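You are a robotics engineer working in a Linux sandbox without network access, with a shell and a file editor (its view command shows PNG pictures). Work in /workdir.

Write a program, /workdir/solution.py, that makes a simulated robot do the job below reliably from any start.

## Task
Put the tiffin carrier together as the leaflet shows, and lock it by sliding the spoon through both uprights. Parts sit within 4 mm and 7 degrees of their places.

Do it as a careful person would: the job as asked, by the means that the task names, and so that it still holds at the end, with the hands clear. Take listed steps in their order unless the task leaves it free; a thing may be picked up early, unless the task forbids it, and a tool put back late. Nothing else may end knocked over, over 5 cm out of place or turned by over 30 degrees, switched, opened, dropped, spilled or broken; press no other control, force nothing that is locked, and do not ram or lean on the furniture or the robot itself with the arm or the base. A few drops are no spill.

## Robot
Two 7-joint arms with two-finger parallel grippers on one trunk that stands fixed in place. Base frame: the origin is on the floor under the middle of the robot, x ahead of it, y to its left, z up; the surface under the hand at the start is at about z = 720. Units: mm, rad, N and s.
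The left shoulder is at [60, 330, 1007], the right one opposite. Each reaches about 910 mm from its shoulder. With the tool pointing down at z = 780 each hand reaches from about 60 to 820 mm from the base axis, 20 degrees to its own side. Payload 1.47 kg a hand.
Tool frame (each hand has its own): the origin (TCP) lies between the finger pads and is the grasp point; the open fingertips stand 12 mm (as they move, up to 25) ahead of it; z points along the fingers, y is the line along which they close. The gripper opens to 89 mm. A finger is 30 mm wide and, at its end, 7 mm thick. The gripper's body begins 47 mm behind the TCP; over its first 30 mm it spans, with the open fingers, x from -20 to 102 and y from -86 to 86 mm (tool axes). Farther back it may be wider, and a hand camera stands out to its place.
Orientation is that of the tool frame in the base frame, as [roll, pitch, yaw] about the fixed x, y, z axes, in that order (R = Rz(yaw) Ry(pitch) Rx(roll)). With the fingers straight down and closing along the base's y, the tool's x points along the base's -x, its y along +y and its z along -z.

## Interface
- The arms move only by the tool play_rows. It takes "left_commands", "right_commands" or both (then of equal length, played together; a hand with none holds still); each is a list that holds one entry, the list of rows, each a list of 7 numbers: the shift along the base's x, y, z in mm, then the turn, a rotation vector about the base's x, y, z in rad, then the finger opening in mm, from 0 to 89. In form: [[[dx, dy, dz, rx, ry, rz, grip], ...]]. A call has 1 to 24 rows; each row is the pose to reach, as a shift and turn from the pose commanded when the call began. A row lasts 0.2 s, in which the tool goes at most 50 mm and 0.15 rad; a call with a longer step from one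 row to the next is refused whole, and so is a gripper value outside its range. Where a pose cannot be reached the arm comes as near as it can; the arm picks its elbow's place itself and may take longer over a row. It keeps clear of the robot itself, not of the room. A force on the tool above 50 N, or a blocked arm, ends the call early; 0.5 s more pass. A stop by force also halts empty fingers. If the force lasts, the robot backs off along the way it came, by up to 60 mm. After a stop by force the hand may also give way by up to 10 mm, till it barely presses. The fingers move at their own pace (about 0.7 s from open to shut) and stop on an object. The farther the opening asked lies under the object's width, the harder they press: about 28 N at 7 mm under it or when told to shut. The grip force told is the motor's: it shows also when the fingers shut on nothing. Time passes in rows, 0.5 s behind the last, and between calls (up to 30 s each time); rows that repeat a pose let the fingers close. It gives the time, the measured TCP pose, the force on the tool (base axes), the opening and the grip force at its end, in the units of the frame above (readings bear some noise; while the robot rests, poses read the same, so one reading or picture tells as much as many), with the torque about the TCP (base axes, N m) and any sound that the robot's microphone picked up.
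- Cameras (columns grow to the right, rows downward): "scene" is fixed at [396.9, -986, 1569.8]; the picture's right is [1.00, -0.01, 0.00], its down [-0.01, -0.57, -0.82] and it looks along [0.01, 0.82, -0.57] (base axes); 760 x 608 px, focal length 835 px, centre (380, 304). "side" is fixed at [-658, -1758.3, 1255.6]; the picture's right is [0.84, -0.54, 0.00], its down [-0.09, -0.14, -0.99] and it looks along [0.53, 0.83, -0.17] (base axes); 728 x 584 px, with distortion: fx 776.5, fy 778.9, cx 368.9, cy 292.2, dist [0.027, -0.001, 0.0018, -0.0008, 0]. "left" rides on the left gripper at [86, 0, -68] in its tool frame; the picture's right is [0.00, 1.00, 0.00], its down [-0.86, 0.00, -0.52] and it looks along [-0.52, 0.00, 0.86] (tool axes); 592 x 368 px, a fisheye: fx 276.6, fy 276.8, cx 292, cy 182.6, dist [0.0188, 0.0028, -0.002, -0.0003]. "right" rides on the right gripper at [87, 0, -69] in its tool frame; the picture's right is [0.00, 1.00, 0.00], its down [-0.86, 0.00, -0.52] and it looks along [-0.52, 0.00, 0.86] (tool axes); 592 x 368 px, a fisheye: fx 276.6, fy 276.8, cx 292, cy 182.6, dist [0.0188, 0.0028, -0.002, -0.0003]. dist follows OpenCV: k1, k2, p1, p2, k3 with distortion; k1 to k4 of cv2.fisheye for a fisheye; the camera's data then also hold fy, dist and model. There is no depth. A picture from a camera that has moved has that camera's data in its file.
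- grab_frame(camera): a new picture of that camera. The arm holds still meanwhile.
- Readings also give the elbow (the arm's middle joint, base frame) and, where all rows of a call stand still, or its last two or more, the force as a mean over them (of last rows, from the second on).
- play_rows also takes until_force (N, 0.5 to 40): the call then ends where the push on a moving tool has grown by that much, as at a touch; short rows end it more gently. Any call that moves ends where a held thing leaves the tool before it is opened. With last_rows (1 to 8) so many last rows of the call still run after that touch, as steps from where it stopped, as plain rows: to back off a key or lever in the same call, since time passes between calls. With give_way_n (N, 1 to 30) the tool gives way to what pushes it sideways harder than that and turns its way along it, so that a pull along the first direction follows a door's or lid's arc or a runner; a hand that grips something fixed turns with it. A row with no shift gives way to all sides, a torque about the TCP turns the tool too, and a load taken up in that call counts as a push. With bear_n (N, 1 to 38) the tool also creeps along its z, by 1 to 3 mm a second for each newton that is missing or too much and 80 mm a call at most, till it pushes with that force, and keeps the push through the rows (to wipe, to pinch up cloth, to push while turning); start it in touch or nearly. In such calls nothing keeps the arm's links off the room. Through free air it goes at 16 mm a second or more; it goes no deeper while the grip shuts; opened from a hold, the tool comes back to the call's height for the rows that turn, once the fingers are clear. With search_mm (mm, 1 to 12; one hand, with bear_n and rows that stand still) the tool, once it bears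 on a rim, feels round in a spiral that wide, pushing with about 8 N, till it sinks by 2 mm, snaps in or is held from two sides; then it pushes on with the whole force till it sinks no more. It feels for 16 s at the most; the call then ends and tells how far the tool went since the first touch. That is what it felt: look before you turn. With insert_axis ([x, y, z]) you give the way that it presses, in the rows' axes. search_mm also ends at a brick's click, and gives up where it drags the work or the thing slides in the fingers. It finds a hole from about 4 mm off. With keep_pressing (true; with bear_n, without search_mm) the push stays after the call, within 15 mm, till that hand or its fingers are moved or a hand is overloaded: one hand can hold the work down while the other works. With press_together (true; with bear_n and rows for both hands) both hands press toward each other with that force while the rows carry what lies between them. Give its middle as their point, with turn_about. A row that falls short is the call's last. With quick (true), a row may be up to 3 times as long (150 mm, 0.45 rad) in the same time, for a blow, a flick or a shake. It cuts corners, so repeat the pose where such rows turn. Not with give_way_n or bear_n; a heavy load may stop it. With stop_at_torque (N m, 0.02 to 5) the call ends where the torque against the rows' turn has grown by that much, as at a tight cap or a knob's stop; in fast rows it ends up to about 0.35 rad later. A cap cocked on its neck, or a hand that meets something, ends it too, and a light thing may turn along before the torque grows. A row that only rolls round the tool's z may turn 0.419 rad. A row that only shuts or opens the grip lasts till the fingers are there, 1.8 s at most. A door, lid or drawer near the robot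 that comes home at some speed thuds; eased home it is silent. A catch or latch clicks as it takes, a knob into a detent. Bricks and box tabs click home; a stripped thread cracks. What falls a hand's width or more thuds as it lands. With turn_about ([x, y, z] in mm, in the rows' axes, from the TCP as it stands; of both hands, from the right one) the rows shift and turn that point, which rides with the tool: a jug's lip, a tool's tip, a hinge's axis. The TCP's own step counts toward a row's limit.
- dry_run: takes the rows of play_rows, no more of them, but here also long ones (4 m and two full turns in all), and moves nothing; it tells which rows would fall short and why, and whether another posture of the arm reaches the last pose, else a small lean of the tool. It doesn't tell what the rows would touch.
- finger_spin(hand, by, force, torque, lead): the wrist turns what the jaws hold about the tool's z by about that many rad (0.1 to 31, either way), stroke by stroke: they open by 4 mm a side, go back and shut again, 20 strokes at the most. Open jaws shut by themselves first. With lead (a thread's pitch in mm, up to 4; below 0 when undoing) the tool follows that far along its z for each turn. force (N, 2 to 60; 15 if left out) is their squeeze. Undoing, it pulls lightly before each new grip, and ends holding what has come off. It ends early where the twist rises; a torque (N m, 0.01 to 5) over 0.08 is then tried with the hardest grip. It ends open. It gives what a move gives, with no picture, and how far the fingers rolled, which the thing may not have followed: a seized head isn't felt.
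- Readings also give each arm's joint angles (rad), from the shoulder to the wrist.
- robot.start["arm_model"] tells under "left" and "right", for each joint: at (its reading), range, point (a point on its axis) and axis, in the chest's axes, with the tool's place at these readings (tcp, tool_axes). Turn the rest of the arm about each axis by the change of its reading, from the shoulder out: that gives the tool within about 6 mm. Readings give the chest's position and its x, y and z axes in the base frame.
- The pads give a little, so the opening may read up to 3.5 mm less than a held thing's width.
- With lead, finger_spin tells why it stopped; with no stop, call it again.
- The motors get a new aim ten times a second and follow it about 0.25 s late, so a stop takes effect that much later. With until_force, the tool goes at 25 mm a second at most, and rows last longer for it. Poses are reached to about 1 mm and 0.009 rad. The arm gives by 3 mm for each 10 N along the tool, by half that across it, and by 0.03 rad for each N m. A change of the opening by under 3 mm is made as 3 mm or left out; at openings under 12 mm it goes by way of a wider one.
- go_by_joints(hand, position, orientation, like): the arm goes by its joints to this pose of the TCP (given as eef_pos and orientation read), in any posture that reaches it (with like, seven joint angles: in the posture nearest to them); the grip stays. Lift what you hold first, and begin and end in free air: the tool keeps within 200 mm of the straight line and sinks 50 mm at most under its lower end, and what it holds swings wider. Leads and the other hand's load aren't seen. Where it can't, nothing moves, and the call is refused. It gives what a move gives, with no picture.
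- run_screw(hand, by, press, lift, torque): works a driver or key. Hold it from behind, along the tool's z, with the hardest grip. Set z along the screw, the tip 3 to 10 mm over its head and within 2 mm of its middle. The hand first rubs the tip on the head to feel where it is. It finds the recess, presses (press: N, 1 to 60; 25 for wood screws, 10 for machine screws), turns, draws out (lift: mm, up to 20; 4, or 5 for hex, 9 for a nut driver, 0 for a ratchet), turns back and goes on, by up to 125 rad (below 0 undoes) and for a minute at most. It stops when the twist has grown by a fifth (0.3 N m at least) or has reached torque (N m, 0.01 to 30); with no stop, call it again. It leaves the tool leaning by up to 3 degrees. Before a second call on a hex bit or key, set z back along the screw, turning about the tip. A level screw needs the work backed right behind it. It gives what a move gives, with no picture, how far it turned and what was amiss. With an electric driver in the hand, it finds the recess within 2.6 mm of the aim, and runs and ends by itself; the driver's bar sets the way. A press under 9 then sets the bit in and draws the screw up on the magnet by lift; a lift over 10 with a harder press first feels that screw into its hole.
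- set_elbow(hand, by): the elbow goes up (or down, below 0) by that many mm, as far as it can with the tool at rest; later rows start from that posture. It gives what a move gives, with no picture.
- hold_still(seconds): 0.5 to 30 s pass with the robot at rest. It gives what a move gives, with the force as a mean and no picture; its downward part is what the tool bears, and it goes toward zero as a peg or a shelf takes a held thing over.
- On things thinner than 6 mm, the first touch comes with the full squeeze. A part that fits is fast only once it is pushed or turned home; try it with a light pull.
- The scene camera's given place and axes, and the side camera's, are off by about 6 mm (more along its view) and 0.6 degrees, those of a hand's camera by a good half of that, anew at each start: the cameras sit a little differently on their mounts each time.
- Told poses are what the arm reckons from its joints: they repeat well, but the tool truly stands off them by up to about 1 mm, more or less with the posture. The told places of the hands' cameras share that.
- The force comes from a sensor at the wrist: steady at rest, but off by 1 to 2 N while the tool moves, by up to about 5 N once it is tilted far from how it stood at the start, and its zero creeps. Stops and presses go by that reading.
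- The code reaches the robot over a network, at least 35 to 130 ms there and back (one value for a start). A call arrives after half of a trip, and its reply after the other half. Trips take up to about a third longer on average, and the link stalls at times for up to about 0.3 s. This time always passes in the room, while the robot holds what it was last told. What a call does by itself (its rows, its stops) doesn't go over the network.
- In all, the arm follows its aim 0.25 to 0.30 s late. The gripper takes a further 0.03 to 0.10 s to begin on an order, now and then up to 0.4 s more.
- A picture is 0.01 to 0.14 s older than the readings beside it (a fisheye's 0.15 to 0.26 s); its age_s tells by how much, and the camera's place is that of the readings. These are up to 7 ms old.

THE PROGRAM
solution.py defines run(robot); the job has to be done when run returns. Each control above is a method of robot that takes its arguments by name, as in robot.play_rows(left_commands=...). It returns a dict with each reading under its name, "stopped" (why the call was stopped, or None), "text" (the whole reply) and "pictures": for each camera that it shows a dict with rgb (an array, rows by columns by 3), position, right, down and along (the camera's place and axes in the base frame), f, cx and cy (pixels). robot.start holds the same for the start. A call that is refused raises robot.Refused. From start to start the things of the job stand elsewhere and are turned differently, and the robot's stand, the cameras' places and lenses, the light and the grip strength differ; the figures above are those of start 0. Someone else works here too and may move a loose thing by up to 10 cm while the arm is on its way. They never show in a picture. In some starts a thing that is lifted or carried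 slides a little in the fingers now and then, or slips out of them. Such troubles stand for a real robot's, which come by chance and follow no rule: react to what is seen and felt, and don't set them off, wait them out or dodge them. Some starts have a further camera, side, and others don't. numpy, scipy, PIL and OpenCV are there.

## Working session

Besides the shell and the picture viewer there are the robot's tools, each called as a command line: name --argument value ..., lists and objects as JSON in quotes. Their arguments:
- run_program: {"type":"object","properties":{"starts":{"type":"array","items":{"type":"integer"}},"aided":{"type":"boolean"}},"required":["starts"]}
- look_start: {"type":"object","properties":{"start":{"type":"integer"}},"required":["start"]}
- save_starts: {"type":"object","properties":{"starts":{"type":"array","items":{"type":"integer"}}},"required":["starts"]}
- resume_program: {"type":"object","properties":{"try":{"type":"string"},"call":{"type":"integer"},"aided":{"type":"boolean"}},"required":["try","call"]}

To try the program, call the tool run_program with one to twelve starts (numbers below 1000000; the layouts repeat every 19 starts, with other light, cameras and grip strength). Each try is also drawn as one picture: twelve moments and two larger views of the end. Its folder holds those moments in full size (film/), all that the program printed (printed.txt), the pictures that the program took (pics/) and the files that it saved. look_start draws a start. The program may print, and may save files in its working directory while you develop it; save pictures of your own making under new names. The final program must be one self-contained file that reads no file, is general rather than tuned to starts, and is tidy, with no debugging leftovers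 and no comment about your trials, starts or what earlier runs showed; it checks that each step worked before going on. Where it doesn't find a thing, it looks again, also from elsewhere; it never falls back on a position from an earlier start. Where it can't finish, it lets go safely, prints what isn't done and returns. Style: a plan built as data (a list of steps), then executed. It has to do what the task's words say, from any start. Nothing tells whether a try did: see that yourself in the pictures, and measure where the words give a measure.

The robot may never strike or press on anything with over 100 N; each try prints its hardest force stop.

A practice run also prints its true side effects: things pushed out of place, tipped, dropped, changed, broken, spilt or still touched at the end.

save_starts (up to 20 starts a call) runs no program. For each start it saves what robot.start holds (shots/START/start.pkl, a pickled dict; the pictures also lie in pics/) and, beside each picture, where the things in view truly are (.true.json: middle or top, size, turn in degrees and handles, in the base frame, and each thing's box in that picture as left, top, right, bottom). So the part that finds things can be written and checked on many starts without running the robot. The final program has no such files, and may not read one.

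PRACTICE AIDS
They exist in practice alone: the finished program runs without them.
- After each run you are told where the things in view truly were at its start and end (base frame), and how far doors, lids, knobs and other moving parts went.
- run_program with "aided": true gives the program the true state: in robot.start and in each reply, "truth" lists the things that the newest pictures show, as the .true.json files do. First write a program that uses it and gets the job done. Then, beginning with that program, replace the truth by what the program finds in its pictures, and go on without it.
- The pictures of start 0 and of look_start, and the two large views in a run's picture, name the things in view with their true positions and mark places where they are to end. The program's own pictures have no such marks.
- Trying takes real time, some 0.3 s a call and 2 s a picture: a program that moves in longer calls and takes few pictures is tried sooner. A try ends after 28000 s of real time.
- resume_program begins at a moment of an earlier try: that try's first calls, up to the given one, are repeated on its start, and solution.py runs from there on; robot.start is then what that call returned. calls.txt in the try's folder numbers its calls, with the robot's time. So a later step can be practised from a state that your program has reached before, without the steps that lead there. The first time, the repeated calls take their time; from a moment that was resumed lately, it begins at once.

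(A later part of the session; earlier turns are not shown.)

run_program --starts '[0]'

```text
start 0: the program ran to its end; ended at 100 s after 95 calls; force stops 0; side effects: none; picture: runs/004_start0/film.png
truly, at the start (base frame, mm): tiffin frame middle [448.0, 164.0, 819.0], turned 71.0 degrees; deep tiffin tin middle [358.0, 401.0, 751.0], turned 11.0 degrees; medium tiffin tin middle [348.0, -194.0, 746.0], turned -172.0 degrees; shallow tiffin tin middle [450.0, 563.0, 741.0], turned -113.0 degrees; tiffin lid middle [405.0, -9.0, 733.0], turned -60.0 degrees; tiffin handle middle [607.0, -4.0, 756.0], turned 141.0 degrees; tiffin spoon middle [580.0, 351.0, 744.0], turned -90.0 degrees; leaflet middle [800.0, -87.0, 853.0], turned -87.0 degrees
truly, at the end (base frame, mm): tiffin frame middle [447.0, 151.0, 819.0], turned 47.0 degrees; deep tiffin tin middle [358.0, 401.0, 751.0], turned 11.0 degrees; medium tiffin tin middle [348.0, -194.0, 746.0], turned -172.0 degrees; shallow tiffin tin middle [450.0, 563.0, 741.0], turned -113.0 degrees; tiffin lid middle [386.0, -16.0, 733.0], turned -54.0 degrees; tiffin handle middle [607.0, -4.0, 756.0], turned 141.0 degrees; tiffin spoon middle [580.0, 351.0, 744.0], turned -90.0 degrees; leaflet middle [806.0, -87.0, 853.0], turned -86.0 degrees
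077  1.452 -0.058  1.    -2.569]
handle141 [603.  -1. 832.] [ 0.5  0.3 -0.4] [ 0.593  0.703 -0.068  1.433  0.056  1.009 -1.955]
handle90 [607.   1. 832.] [ 0.2  0.4 -0.1] [ 0.696  0.726 -0.211  1.412  0.166  1.019 -1.122]
handle51 [610.  -0. 832.] [ 0.3 -0.3  0.1] [ 0.792  0.752 -0.354  1.398  0.281  1.04  -0.506]
handle0 [612.  -4. 832.] [ 0.1  0.  -0.2] [ 0.881  0.782 -0.494  1.395  0.393  1.061  0.316]
handle_side [632.  27. 811.] [-10.8 -16.9  10.7] [ 0.625  1.288 -0.356  0.407  0.304  1.721  0.07 ]
handle_end [557.  36. 815.] [-12.3 -17.5 -66.3] [ 0.923  0.747 -0.241  1.677 -0.26   0.764 -1.051]
lid [408.  -9. 799.] [ -8.9 -12.2 -58.8] [ 0.644  0.497  0.047  2.061  0.145  0.812 -2.115]
lid_side [382.  -9. 786.] [ -6.9 -11.5 -51.3] [ 1.182  0.361 -0.37   2.461 -0.417  0.208 -1.419]
STOP stopped in row 3 (right hand): the held thing left the tool; the commanded pose is now the measured one
med180 [ 356. -194.  820.] [ 0.5 -0.7  0.3] [ 1.07  -0.258 -0.681  2.733 -0.276  0.63  -2.512]
med98 [ 349. -202.  820.] [-0.1 -0.3  0.1] [ 0.808 -0.262 -0.421  2.772 -0.187  0.618 -1.159]
med98top [ 352. -222.  814.] [ 0.2  0.1 -0.2] [ 0.977 -0.337 -0.852  2.827  0.183  0.541 -1.714]
med98side [ 342. -154.  816.] [-0.3  0.5  0.4] [ 0.934  0.061 -0.134  2.461 -0.475  1.011 -0.574]
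spoon180 [588. 351. 804.] [-0.1 -0.1  0.4] [ 2.264 -0.646 -2.211  1.957 -0.674  0.885 -2.731]
spoonbowl [599. 290. 787.] [-0.2  0.1  0.1] [ 2.426 -0.709 -2.255  1.908 -0.716  0.878 -2.601]
spoontip [599. 410. 787.] [ 0.5 -0.2  0.3] [ 2.224 -0.714 -2.269  1.888 -0.707  0.883 -2.829]
spoontop [613. 351. 795.] [-0.4  0.1  0.2] [ 2.615 -1.031 -2.311  1.236 -0.616  1.593 -2.84 ]
spoonside [534. 351. 806.] [-0.3  0.2  0.5] [ 2.086 -0.361 -2.306  2.363 -2.211  0.094 -1.285]
spoon270 [580. 349. 821.] [-0.1 -0.8 -0.2] [ 2.372 -0.497 -2.349  2.002 -0.471  0.834 -1.288]
frame161 [446. 165. 977.] [-0.4 -0.2 -0.1] [ 1.901 -0.726 -1.215  2.145 -0.686  1.358 -2.505]
frame206 [446. 163. 977.] [-0.3  0.2 -0.1] [ 1.78  -0.546 -1.18   2.162 -0.527  1.253 -1.848]
frame251 [447. 162. 977.] [-0.3  0.1 -0.3] [ 1.623 -0.391 -1.091  2.173 -0.37   1.182 -1.189]
tipA [460. 199. 956.] [0.  0.1 0. ] [ 1.573 -0.124 -0.967  2.189 -0.639  1.257 -1.014]
tipB [421.  86. 956.] [-0.4 -0.5 -0.3] [ 1.632  0.106 -0.831  2.019 -0.4    1.316 -0.958]
tipside [426. 171. 956.] [-0.  -0.4  0.2] [ 1.492 -0.995 -0.981  2.674 -1.255  0.939 -2.183]
tiptop [479. 153. 951.] [ 0.3 -0.4  0.5] [ 2.562 -0.792 -1.773  1.602 -0.562  1.777 -2.599]
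```

```bash
cd /workdir; cat > dev/mont.py <<'EOF'
import pickle,cv2,numpy as np,sys
def mont(ims,cols=2,out='/tmp/a.png'):
    h=max(i.shape[0] for i in ims); w=max(i.shape[1] for i in ims)
    ims=[cv2.copyMakeBorder(i,0,h-i.shape[0],0,w-i.shape[1],cv2.BORDER_CONSTANT) for i in ims]
    while len(ims)%cols: ims.append(np.zeros_like(ims[0]))
    cv2.imwrite(out,np.vstack([np.hstack(ims[i:i+cols]) for i in range(0,len(ims),cols)]))
def lab(im,t):
    im=np.ascontiguousarray(im); cv2.putText(im,str(t),(5,18),0,0.6,(0,255,255),2); return im
if __name__=='__main__':
    log=pickle.load(open(sys.argv[1],'rb')); tags=sys.argv[3:]; sc=float(sys.argv[2])
    ims=[lab(cv2.resize(list(r['pictures'].values())[0]['rgb'][:,:,::-1],None,fx=sc,fy=sc,interpolation=cv2.INTER_CUBIC),t) for t,r in log if t in tags or not tags]
    mont(ims,max(1,int(1800/ims[0].shape[1])))
EOF
python3 dev/mont.py runs/004_start0/log.pkl 1.5 leaf handle180 handle141 handle90 handle51 handle_side; head -8 runs/004_start0/printed.txt
```

```text
leaf [ 745. -172.  819.] [-0.5 -0.1 -0.6] [ 0.302  0.717 -0.075  1.618 -0.152  0.393 -2.756]
handle180 [602.  -4. 832.] [-0.4  0.2 -0.5] [ 0.485  0.695  0.077  1.452 -0.058  1.    -2.569]
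handle141 [603.  -1. 832.] [ 0.5  0.3 -0.4] [ 0.593  0.703 -0.068  1.433  0.056  1.009 -1.955]
handle90 [607.   1. 832.] [ 0.2  0.4 -0.1] [ 0.696  0.726 -0.211  1.412  0.166  1.019 -1.122]
handle51 [610.  -0. 832.] [ 0.3 -0.3  0.1] [ 0.792  0.752 -0.354  1.398  0.281  1.04  -0.506]
handle0 [612.  -4. 832.] [ 0.1  0.  -0.2] [ 0.881  0.782 -0.494  1.395  0.393  1.061  0.316]
handle_side [632.  27. 811.] [-10.8 -16.9  10.7] [ 0.625  1.288 -0.356  0.407  0.304  1.721  0.07 ]
handle_end [557.  36. 815.] [-12.3 -17.5 -66.3] [ 0.923  0.747 -0.241  1.677 -0.26   0.764 -1.051]
```

View /tmp/a.png

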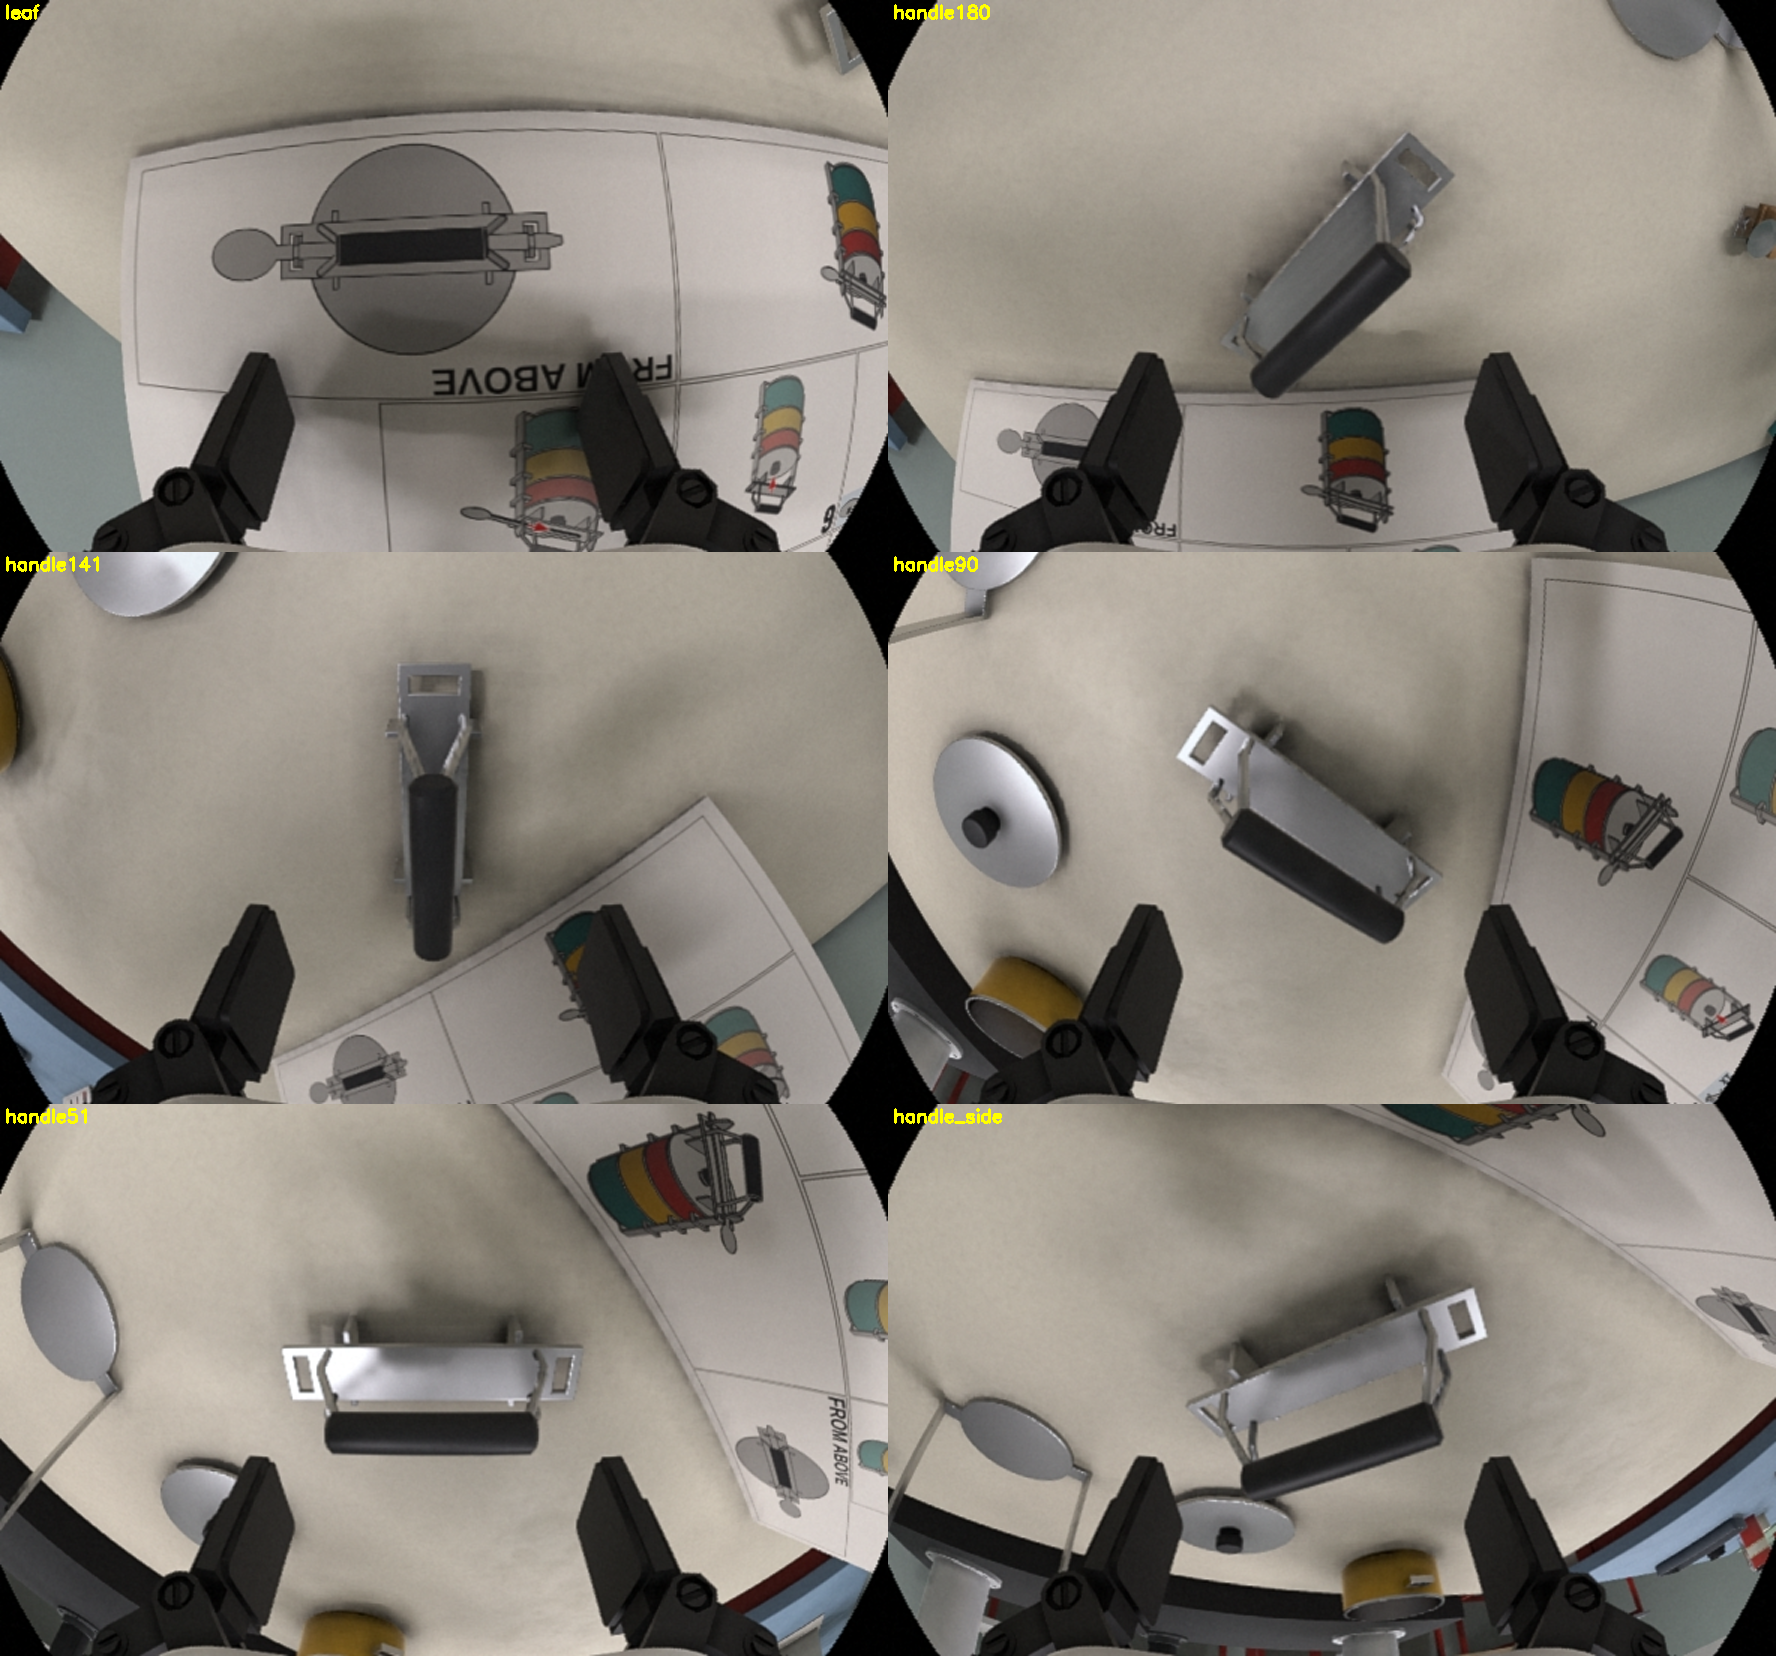

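View /workdir/runs/004_start0/film.png

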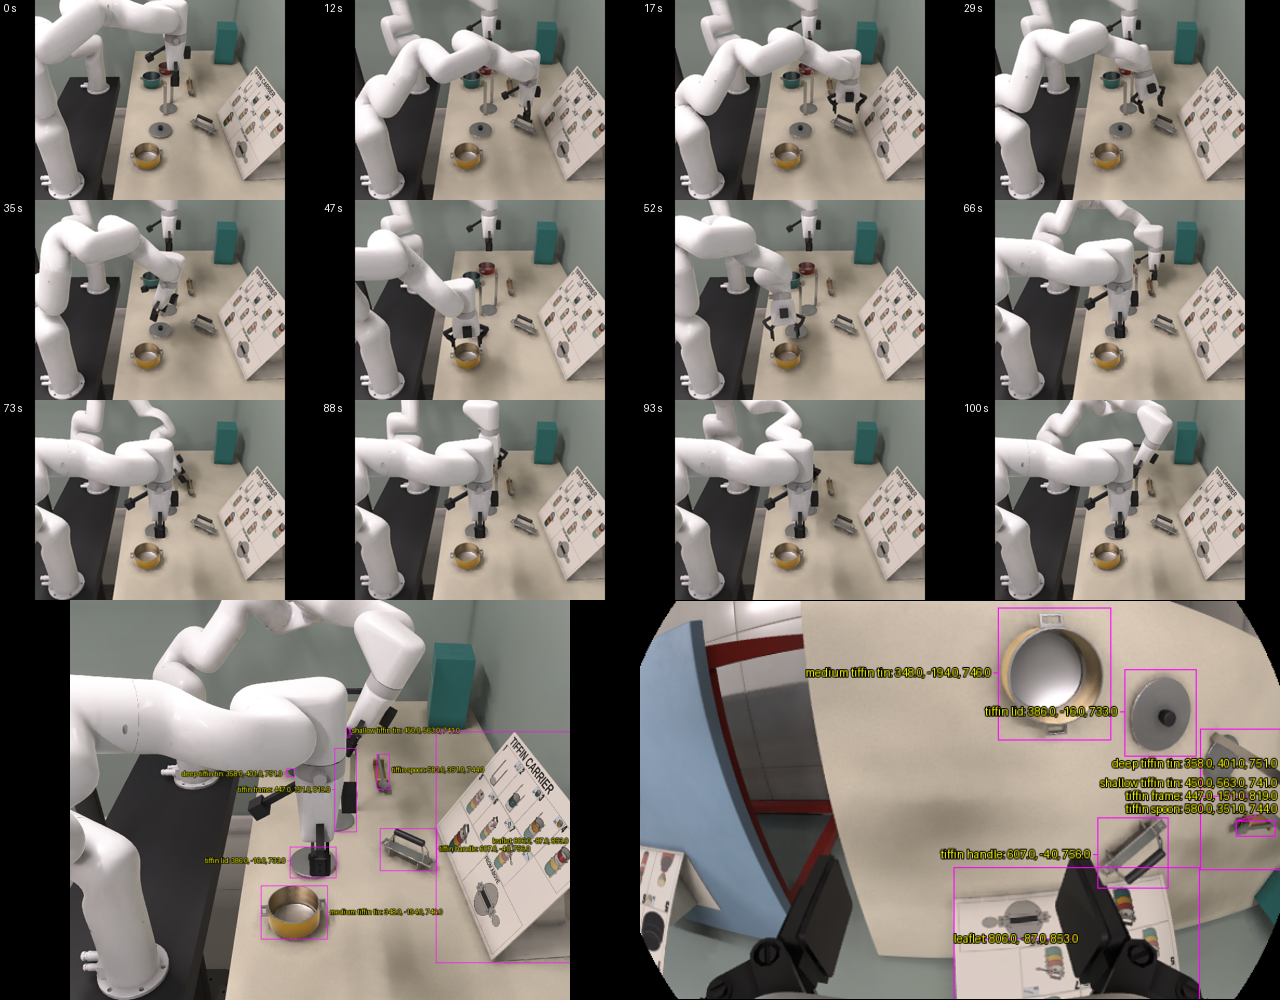

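```bash
cd /workdir; python3 dev/mont.py runs/004_start0/log.pkl 1.5 med180 med98 med98top med98side lid lid_side; cp /tmp/a.png /tmp/b.png;  python3 dev/mont.py runs/004_start0/log.pkl 1.5 spoon180 spoonbowl spoontip spoontop spoonside spoon270; cp /tmp/a.png /tmp/c.png; python3 dev/mont.py runs/004_start0/log.pkl 1.5 frame161 frame251 tipA tipB tipside tiptop
```

```text
(no output)
```

View /tmp/b.png

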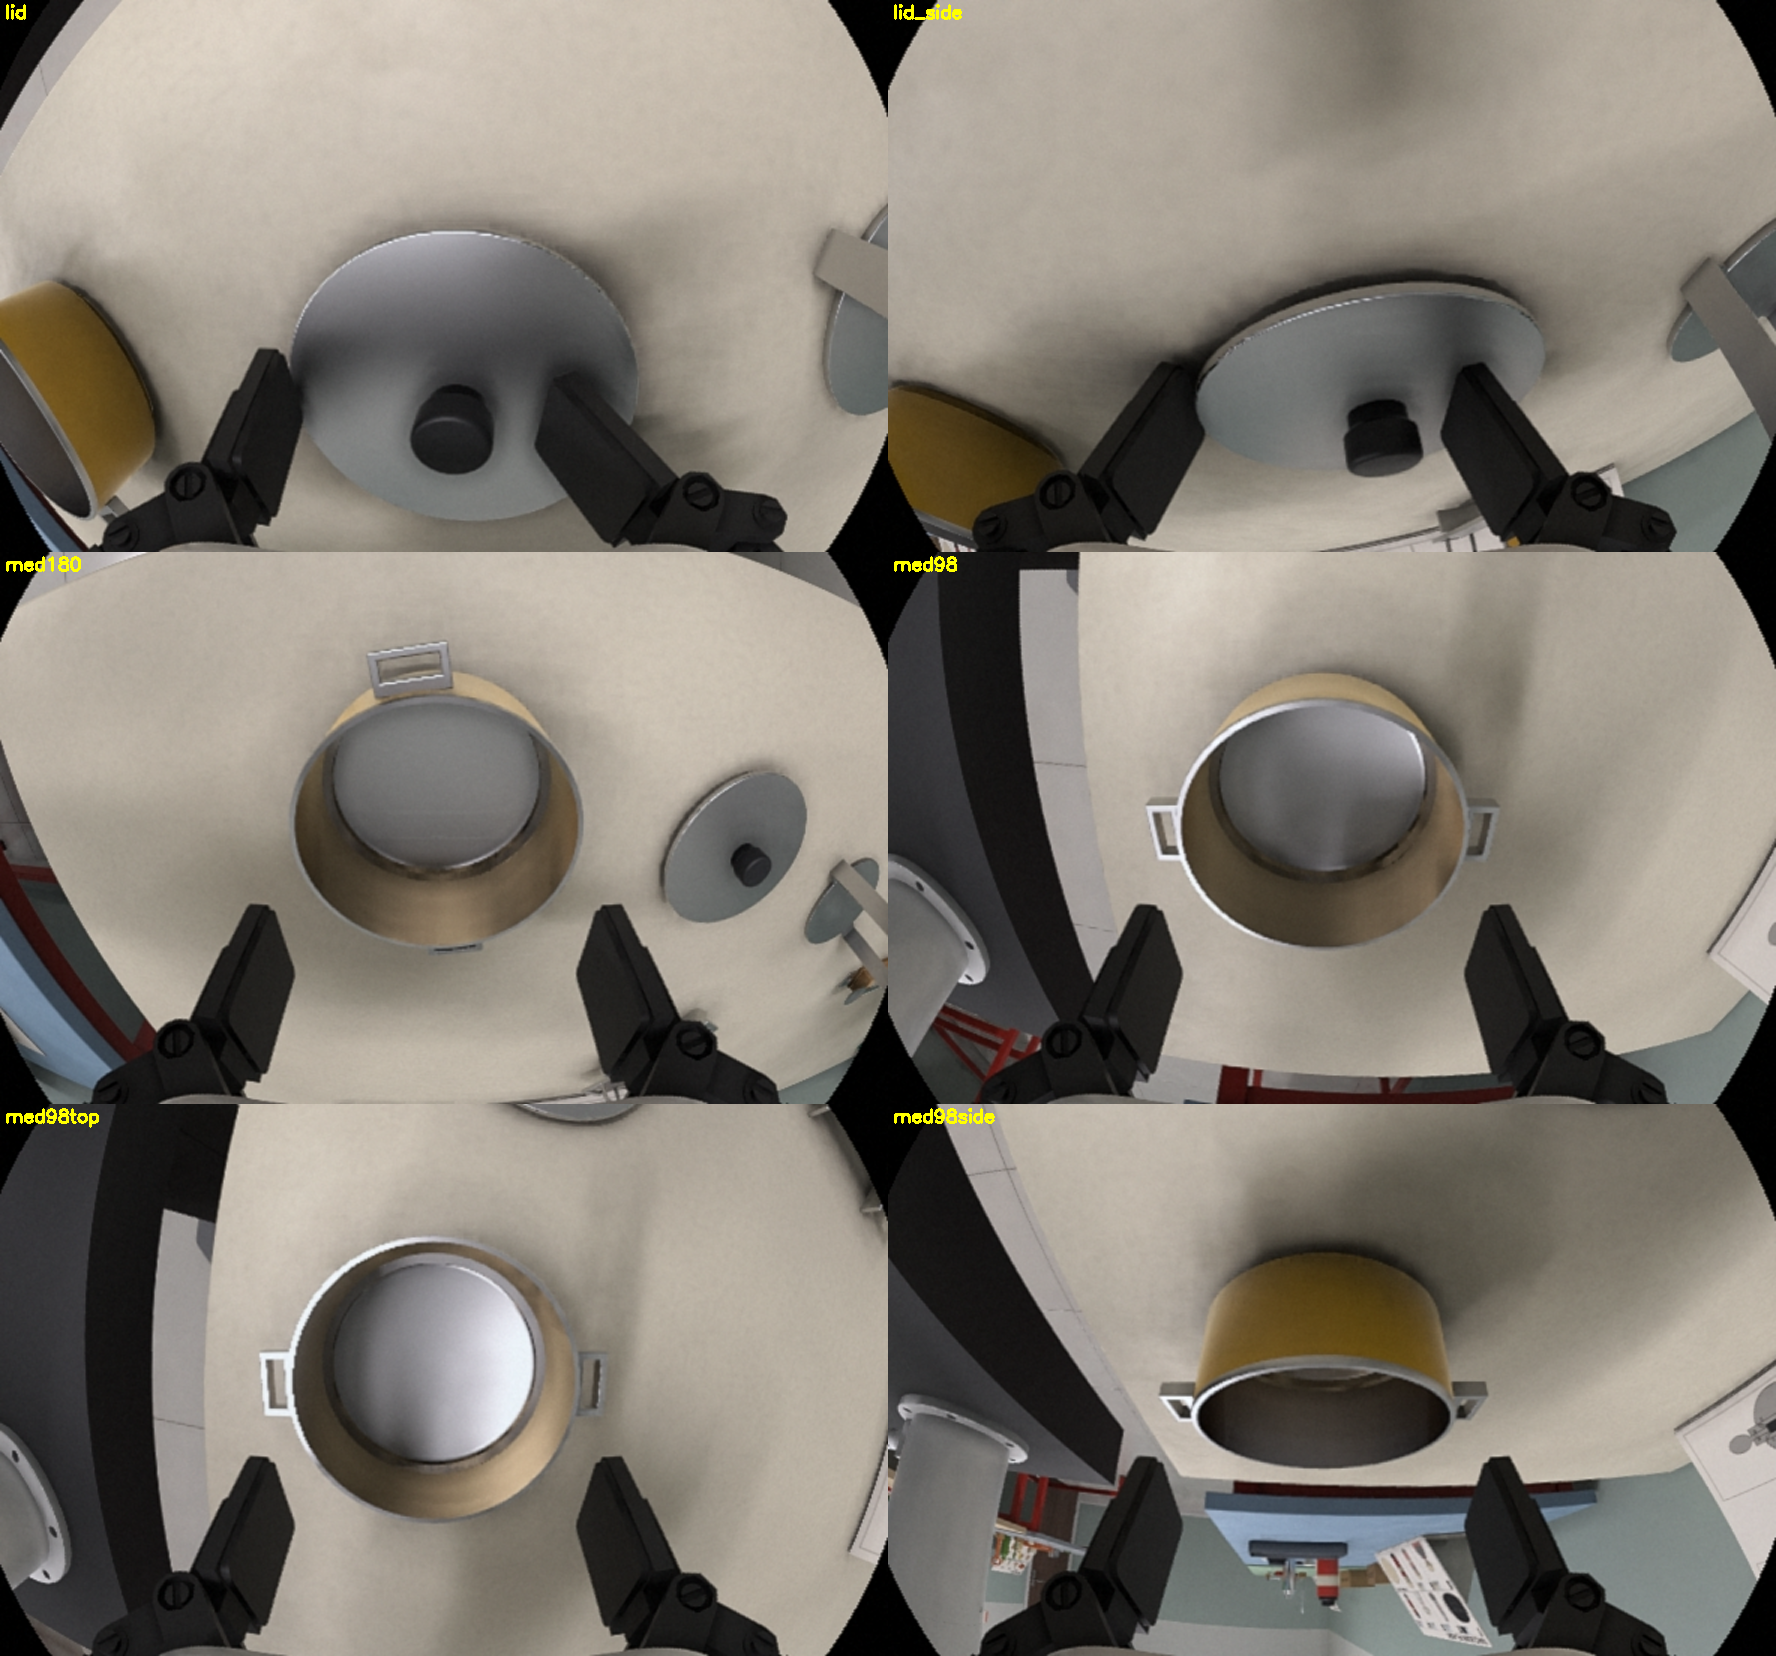

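View /tmp/c.png

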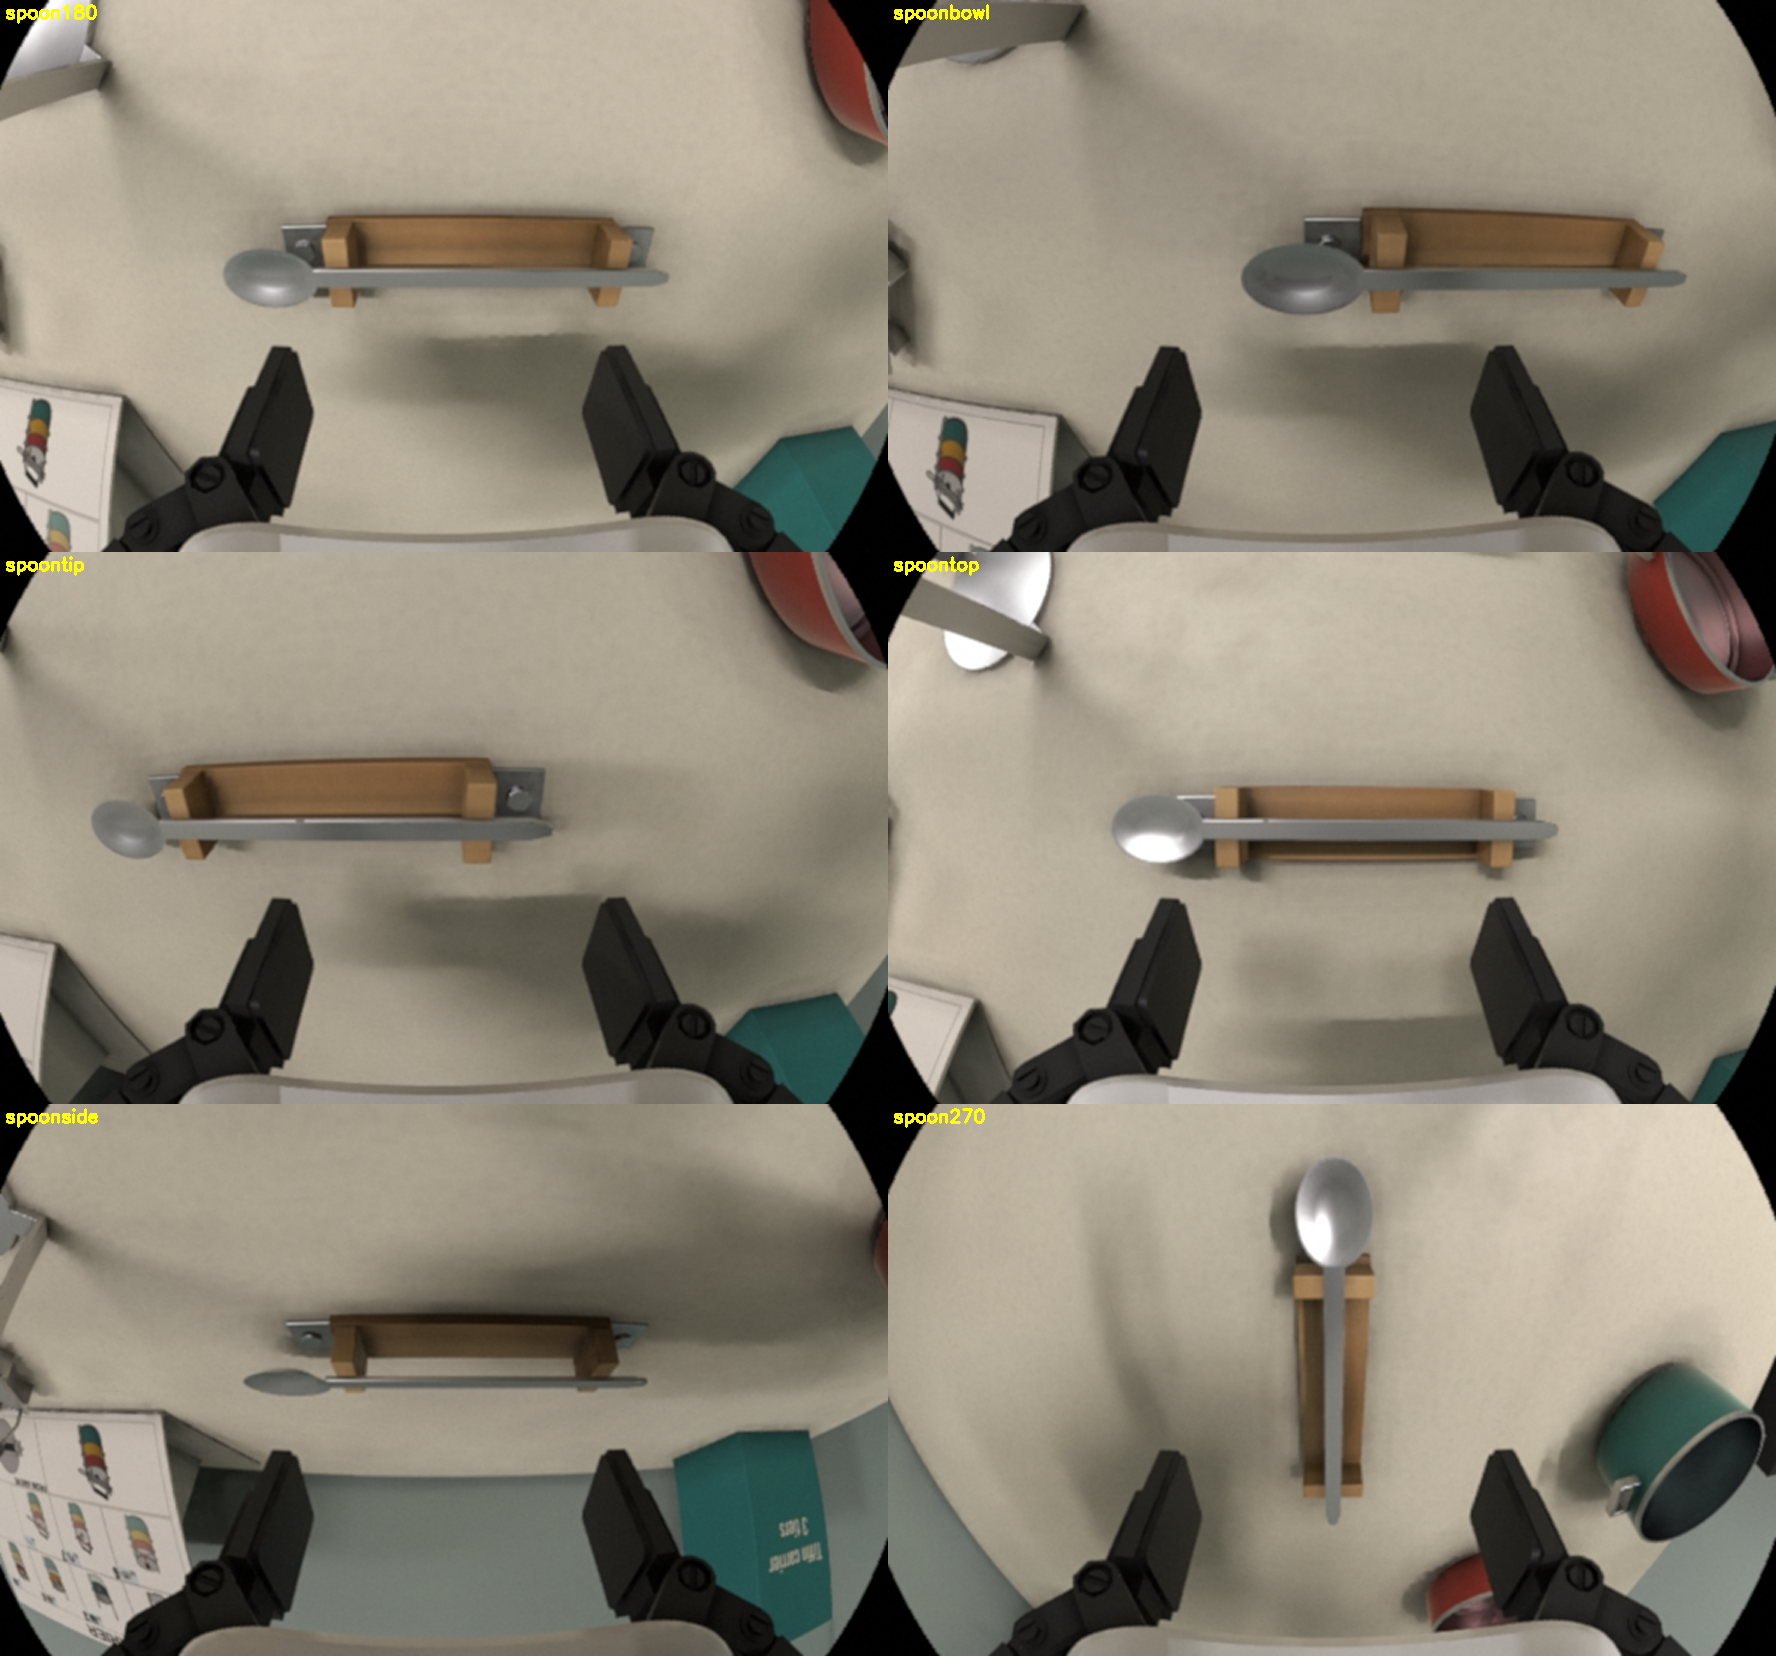

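View /tmp/a.png

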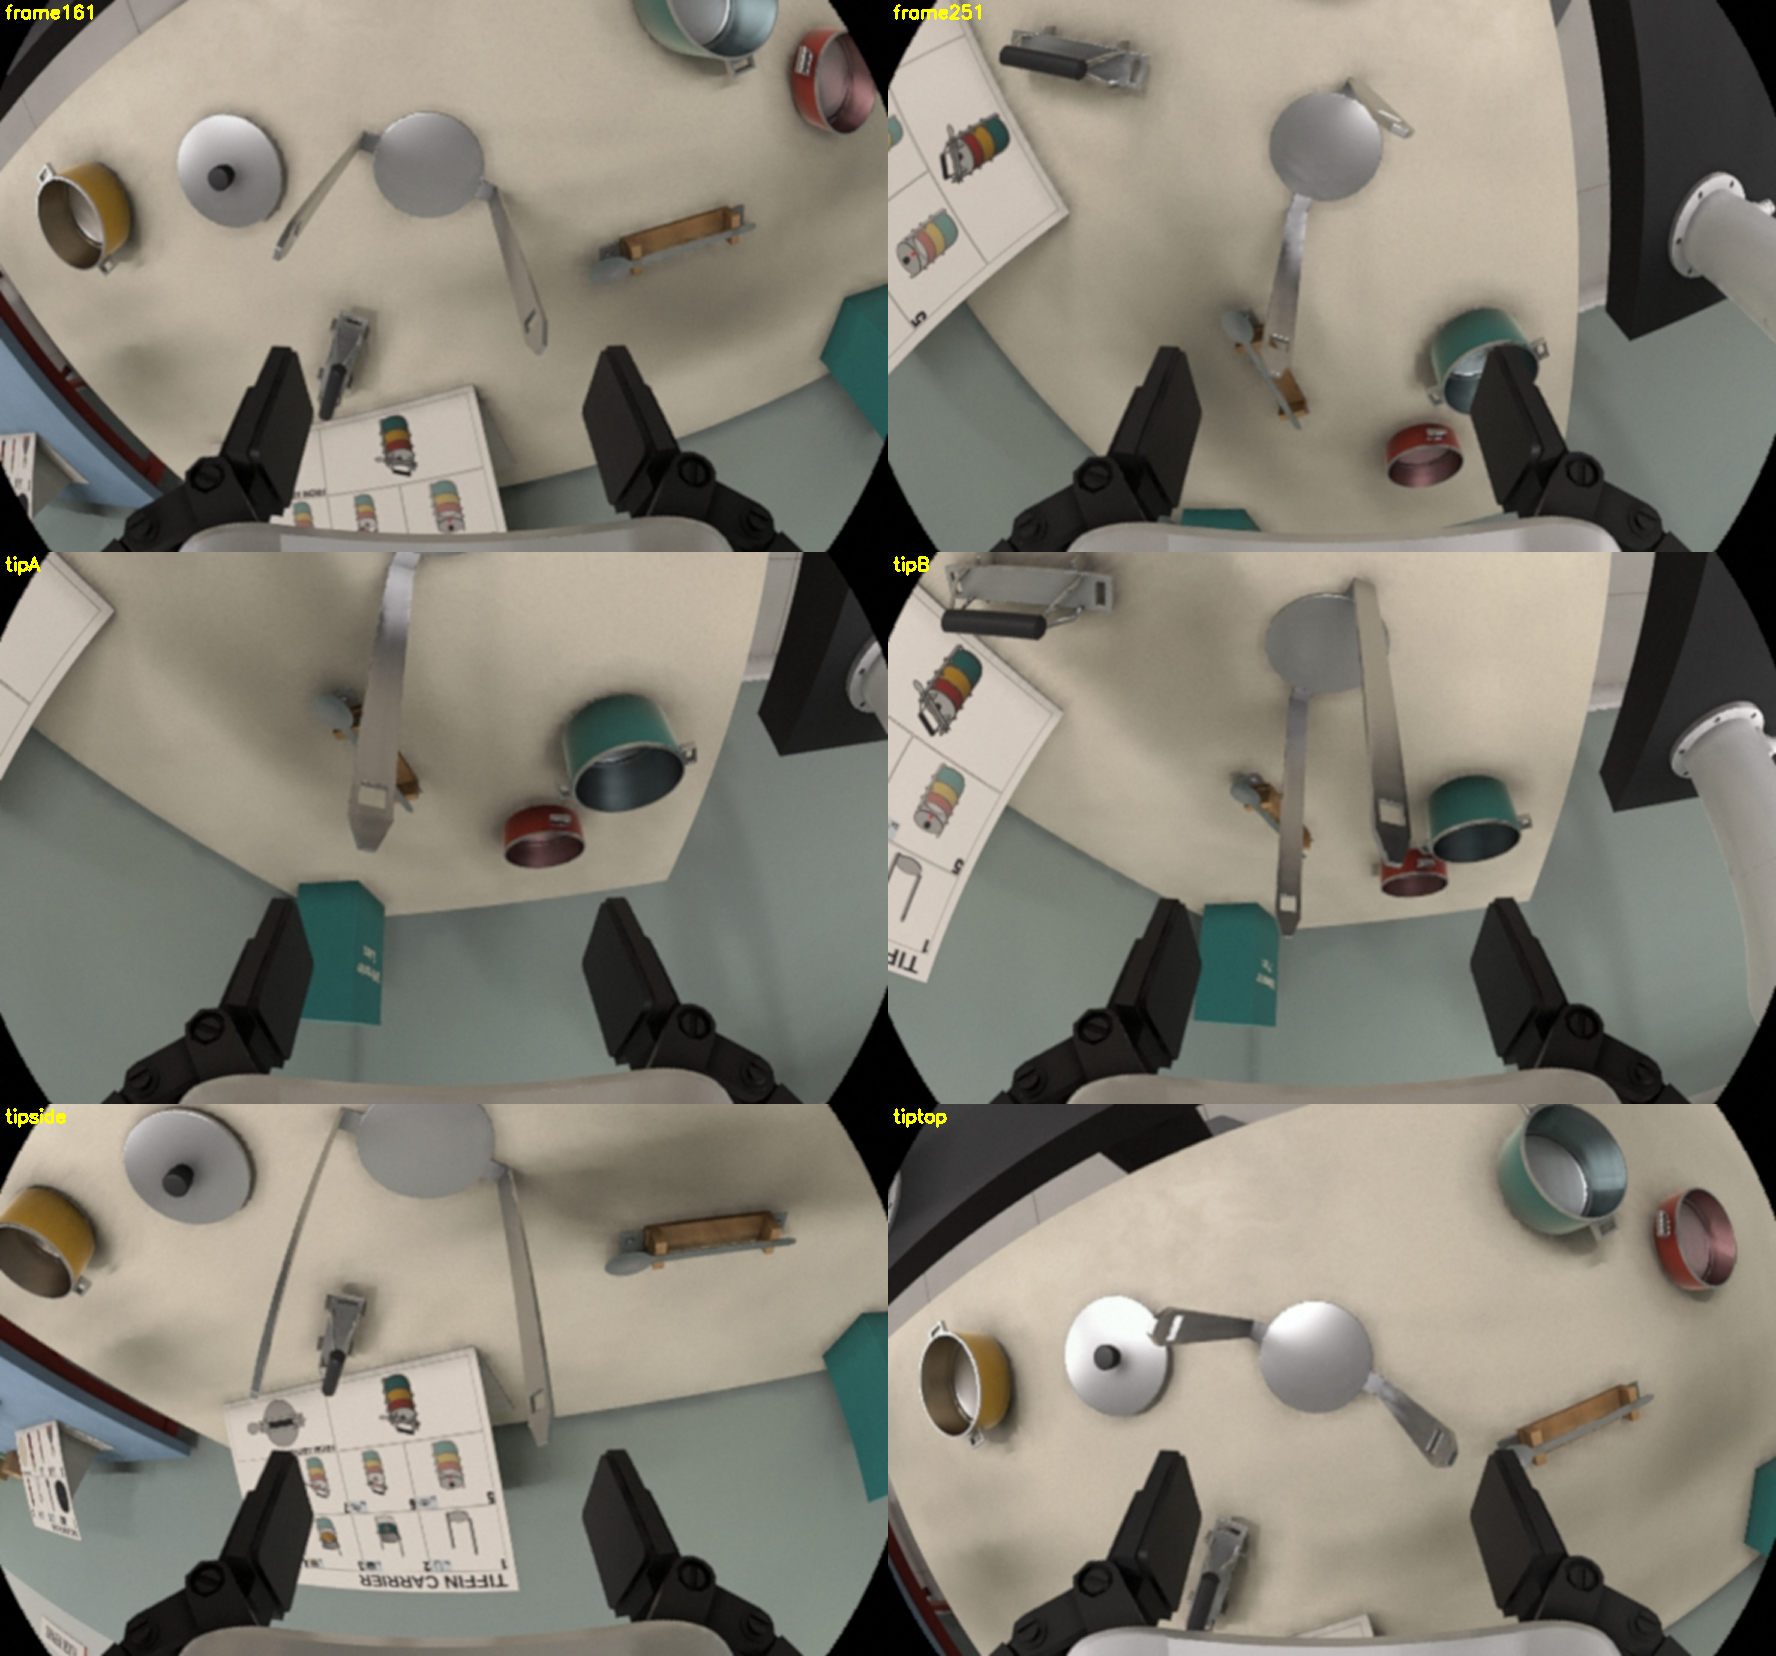

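```bash
cd /workdir
cat > dev/cam.py <<'EOF'
import numpy as np, cv2, pickle
from scipy.spatial.transform import Rotation as Rot
def proj(pic,P,he=np.zeros(6)):
    R=np.column_stack([pic['right'],pic['down'],pic['along']])
    c=pic['position']+R@he[:3]; R=R@Rot.from_rotvec(he[3:]).as_matrix()
    X=(np.asarray(P,float)-c)@R
    r=np.hypot(X[...,0],X[...,1])+1e-9; th=np.arctan2(r,X[...,2]); k=pic['dist']; t2=th*th
    d=th*(1+t2*(k[0]+t2*(k[1]+t2*(k[2]+t2*k[3]))))/r
    return np.stack([pic['f']*d*X[...,0]+pic['cx'],pic['fy']*d*X[...,1]+pic['cy']],-1)
def rect(pic,o,u,v,ur,vr,s=5,he=np.zeros(6),grid=10):
    a=np.arange(ur[0],ur[1],1/s); b=np.arange(vr[0],vr[1],1/s)
    A,B=np.meshgrid(a,b); P=np.array(o,float)+A[...,None]*np.array(u)+B[...,None]*np.array(v)
    m=proj(pic,P,he).astype(np.float32)
    im=cv2.remap(np.ascontiguousarray(pic['rgb'][:,:,::-1]),m[...,0],m[...,1],cv2.INTER_CUBIC)
    if grid:
      for x in np.arange(np.ceil(ur[0]/grid)*grid,ur[1],grid):
        for y in np.arange(np.ceil(vr[0]/grid)*grid,vr[1],grid):
            cv2.circle(im,(int(round((x-ur[0])*s)),int(round((y-vr[0])*s))),1 if x or y else 3,(0,0,255) if x and y else (255,0,0),-1)
    return im
def load(f): return {t:list(r['pictures'].values())[0]|{'tool':r['tool'],'hand':r['hand']} for t,r in pickle.load(open(f,'rb'))}
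def uv(d): a=np.radians(d); return np.array([np.cos(a),np.sin(a),0]),np.array([np.sin(a),-np.cos(a),0])
EOF
cat > /tmp/t.py <<'EOF'
import sys; sys.path.insert(0,'/workdir/dev')
from cam import *; from mont import *
D=load('/workdir/runs/004_start0/log.pkl')
for k in ('med98','spoontop'):
    p,R=D[k]['tool']; print(R.T@(D[k]['position']-p),R.T@np.column_stack([D[k]['right'],D[k]['down'],D[k]['along']]))
Z=np.array([0,0,1.])
ims=[rect(D['med98top'],[348,-194,766],*uv(8),(-80,80),(-30,30)),
rect(D['med98'],[348,-194,766],*uv(8),(-80,80),(-30,30)),
rect(D['handle51'],[607,-4,743],*uv(141),(-80,80),(-30,30)),
rect(D['handle141'],[607,-4,743],*uv(141),(-80,80),(-30,30)),
rect(D['handle51'],[607,-4,760],uv(141)[0],-Z,(-80,80),(-40,40)),
rect(D['med98side'],[348,-194,760],uv(8)[0],-Z,(-80,80),(-40,40)),
]
mont(ims,2)
ims=[rect(D['spoontop'],[580,351,745],*uv(90),(-105,105),(-25,25),s=6),
rect(D['spoon270'],[580,351,745],*uv(90),(-105,105),(-25,25),s=6),
rect(D['spoonside'],[580,351,745],uv(90)[0],-Z,(-105,105),(-25,25),s=6)]
u,v=uv(47)
t=[rect(D[k],np.array([447,151,900])+sg*60*u,v,-Z,(-20,20),(-25,25),s=6,grid=5) for k,sg in(('tipA',1),('tipB',-1),('tipB',1),('tipside',1),('frame161',1))]
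ims.append(np.hstack(t))
mont(ims,1,'/tmp/b.png')
EOF
python3 /tmp/t.py
```

```text
[ 86.27245905  -0.30247234 -67.97287195] [[ 2.66710191e-04 -8.56407822e-01 -5.16413085e-01]
 [ 9.99991000e-01  2.23267974e-05  6.86134385e-04]
 [-6.07887707e-04 -5.16388296e-01  8.56335095e-01]]
[ 84.08249456  -0.629435   -66.78171846] [[ 7.03730548e-04 -8.55344037e-01 -5.18111040e-01]
 [ 1.00000624e+00  9.92037422e-04 -3.15155645e-04]
 [ 7.15652361e-04 -5.18117317e-01  8.55342914e-01]]
```

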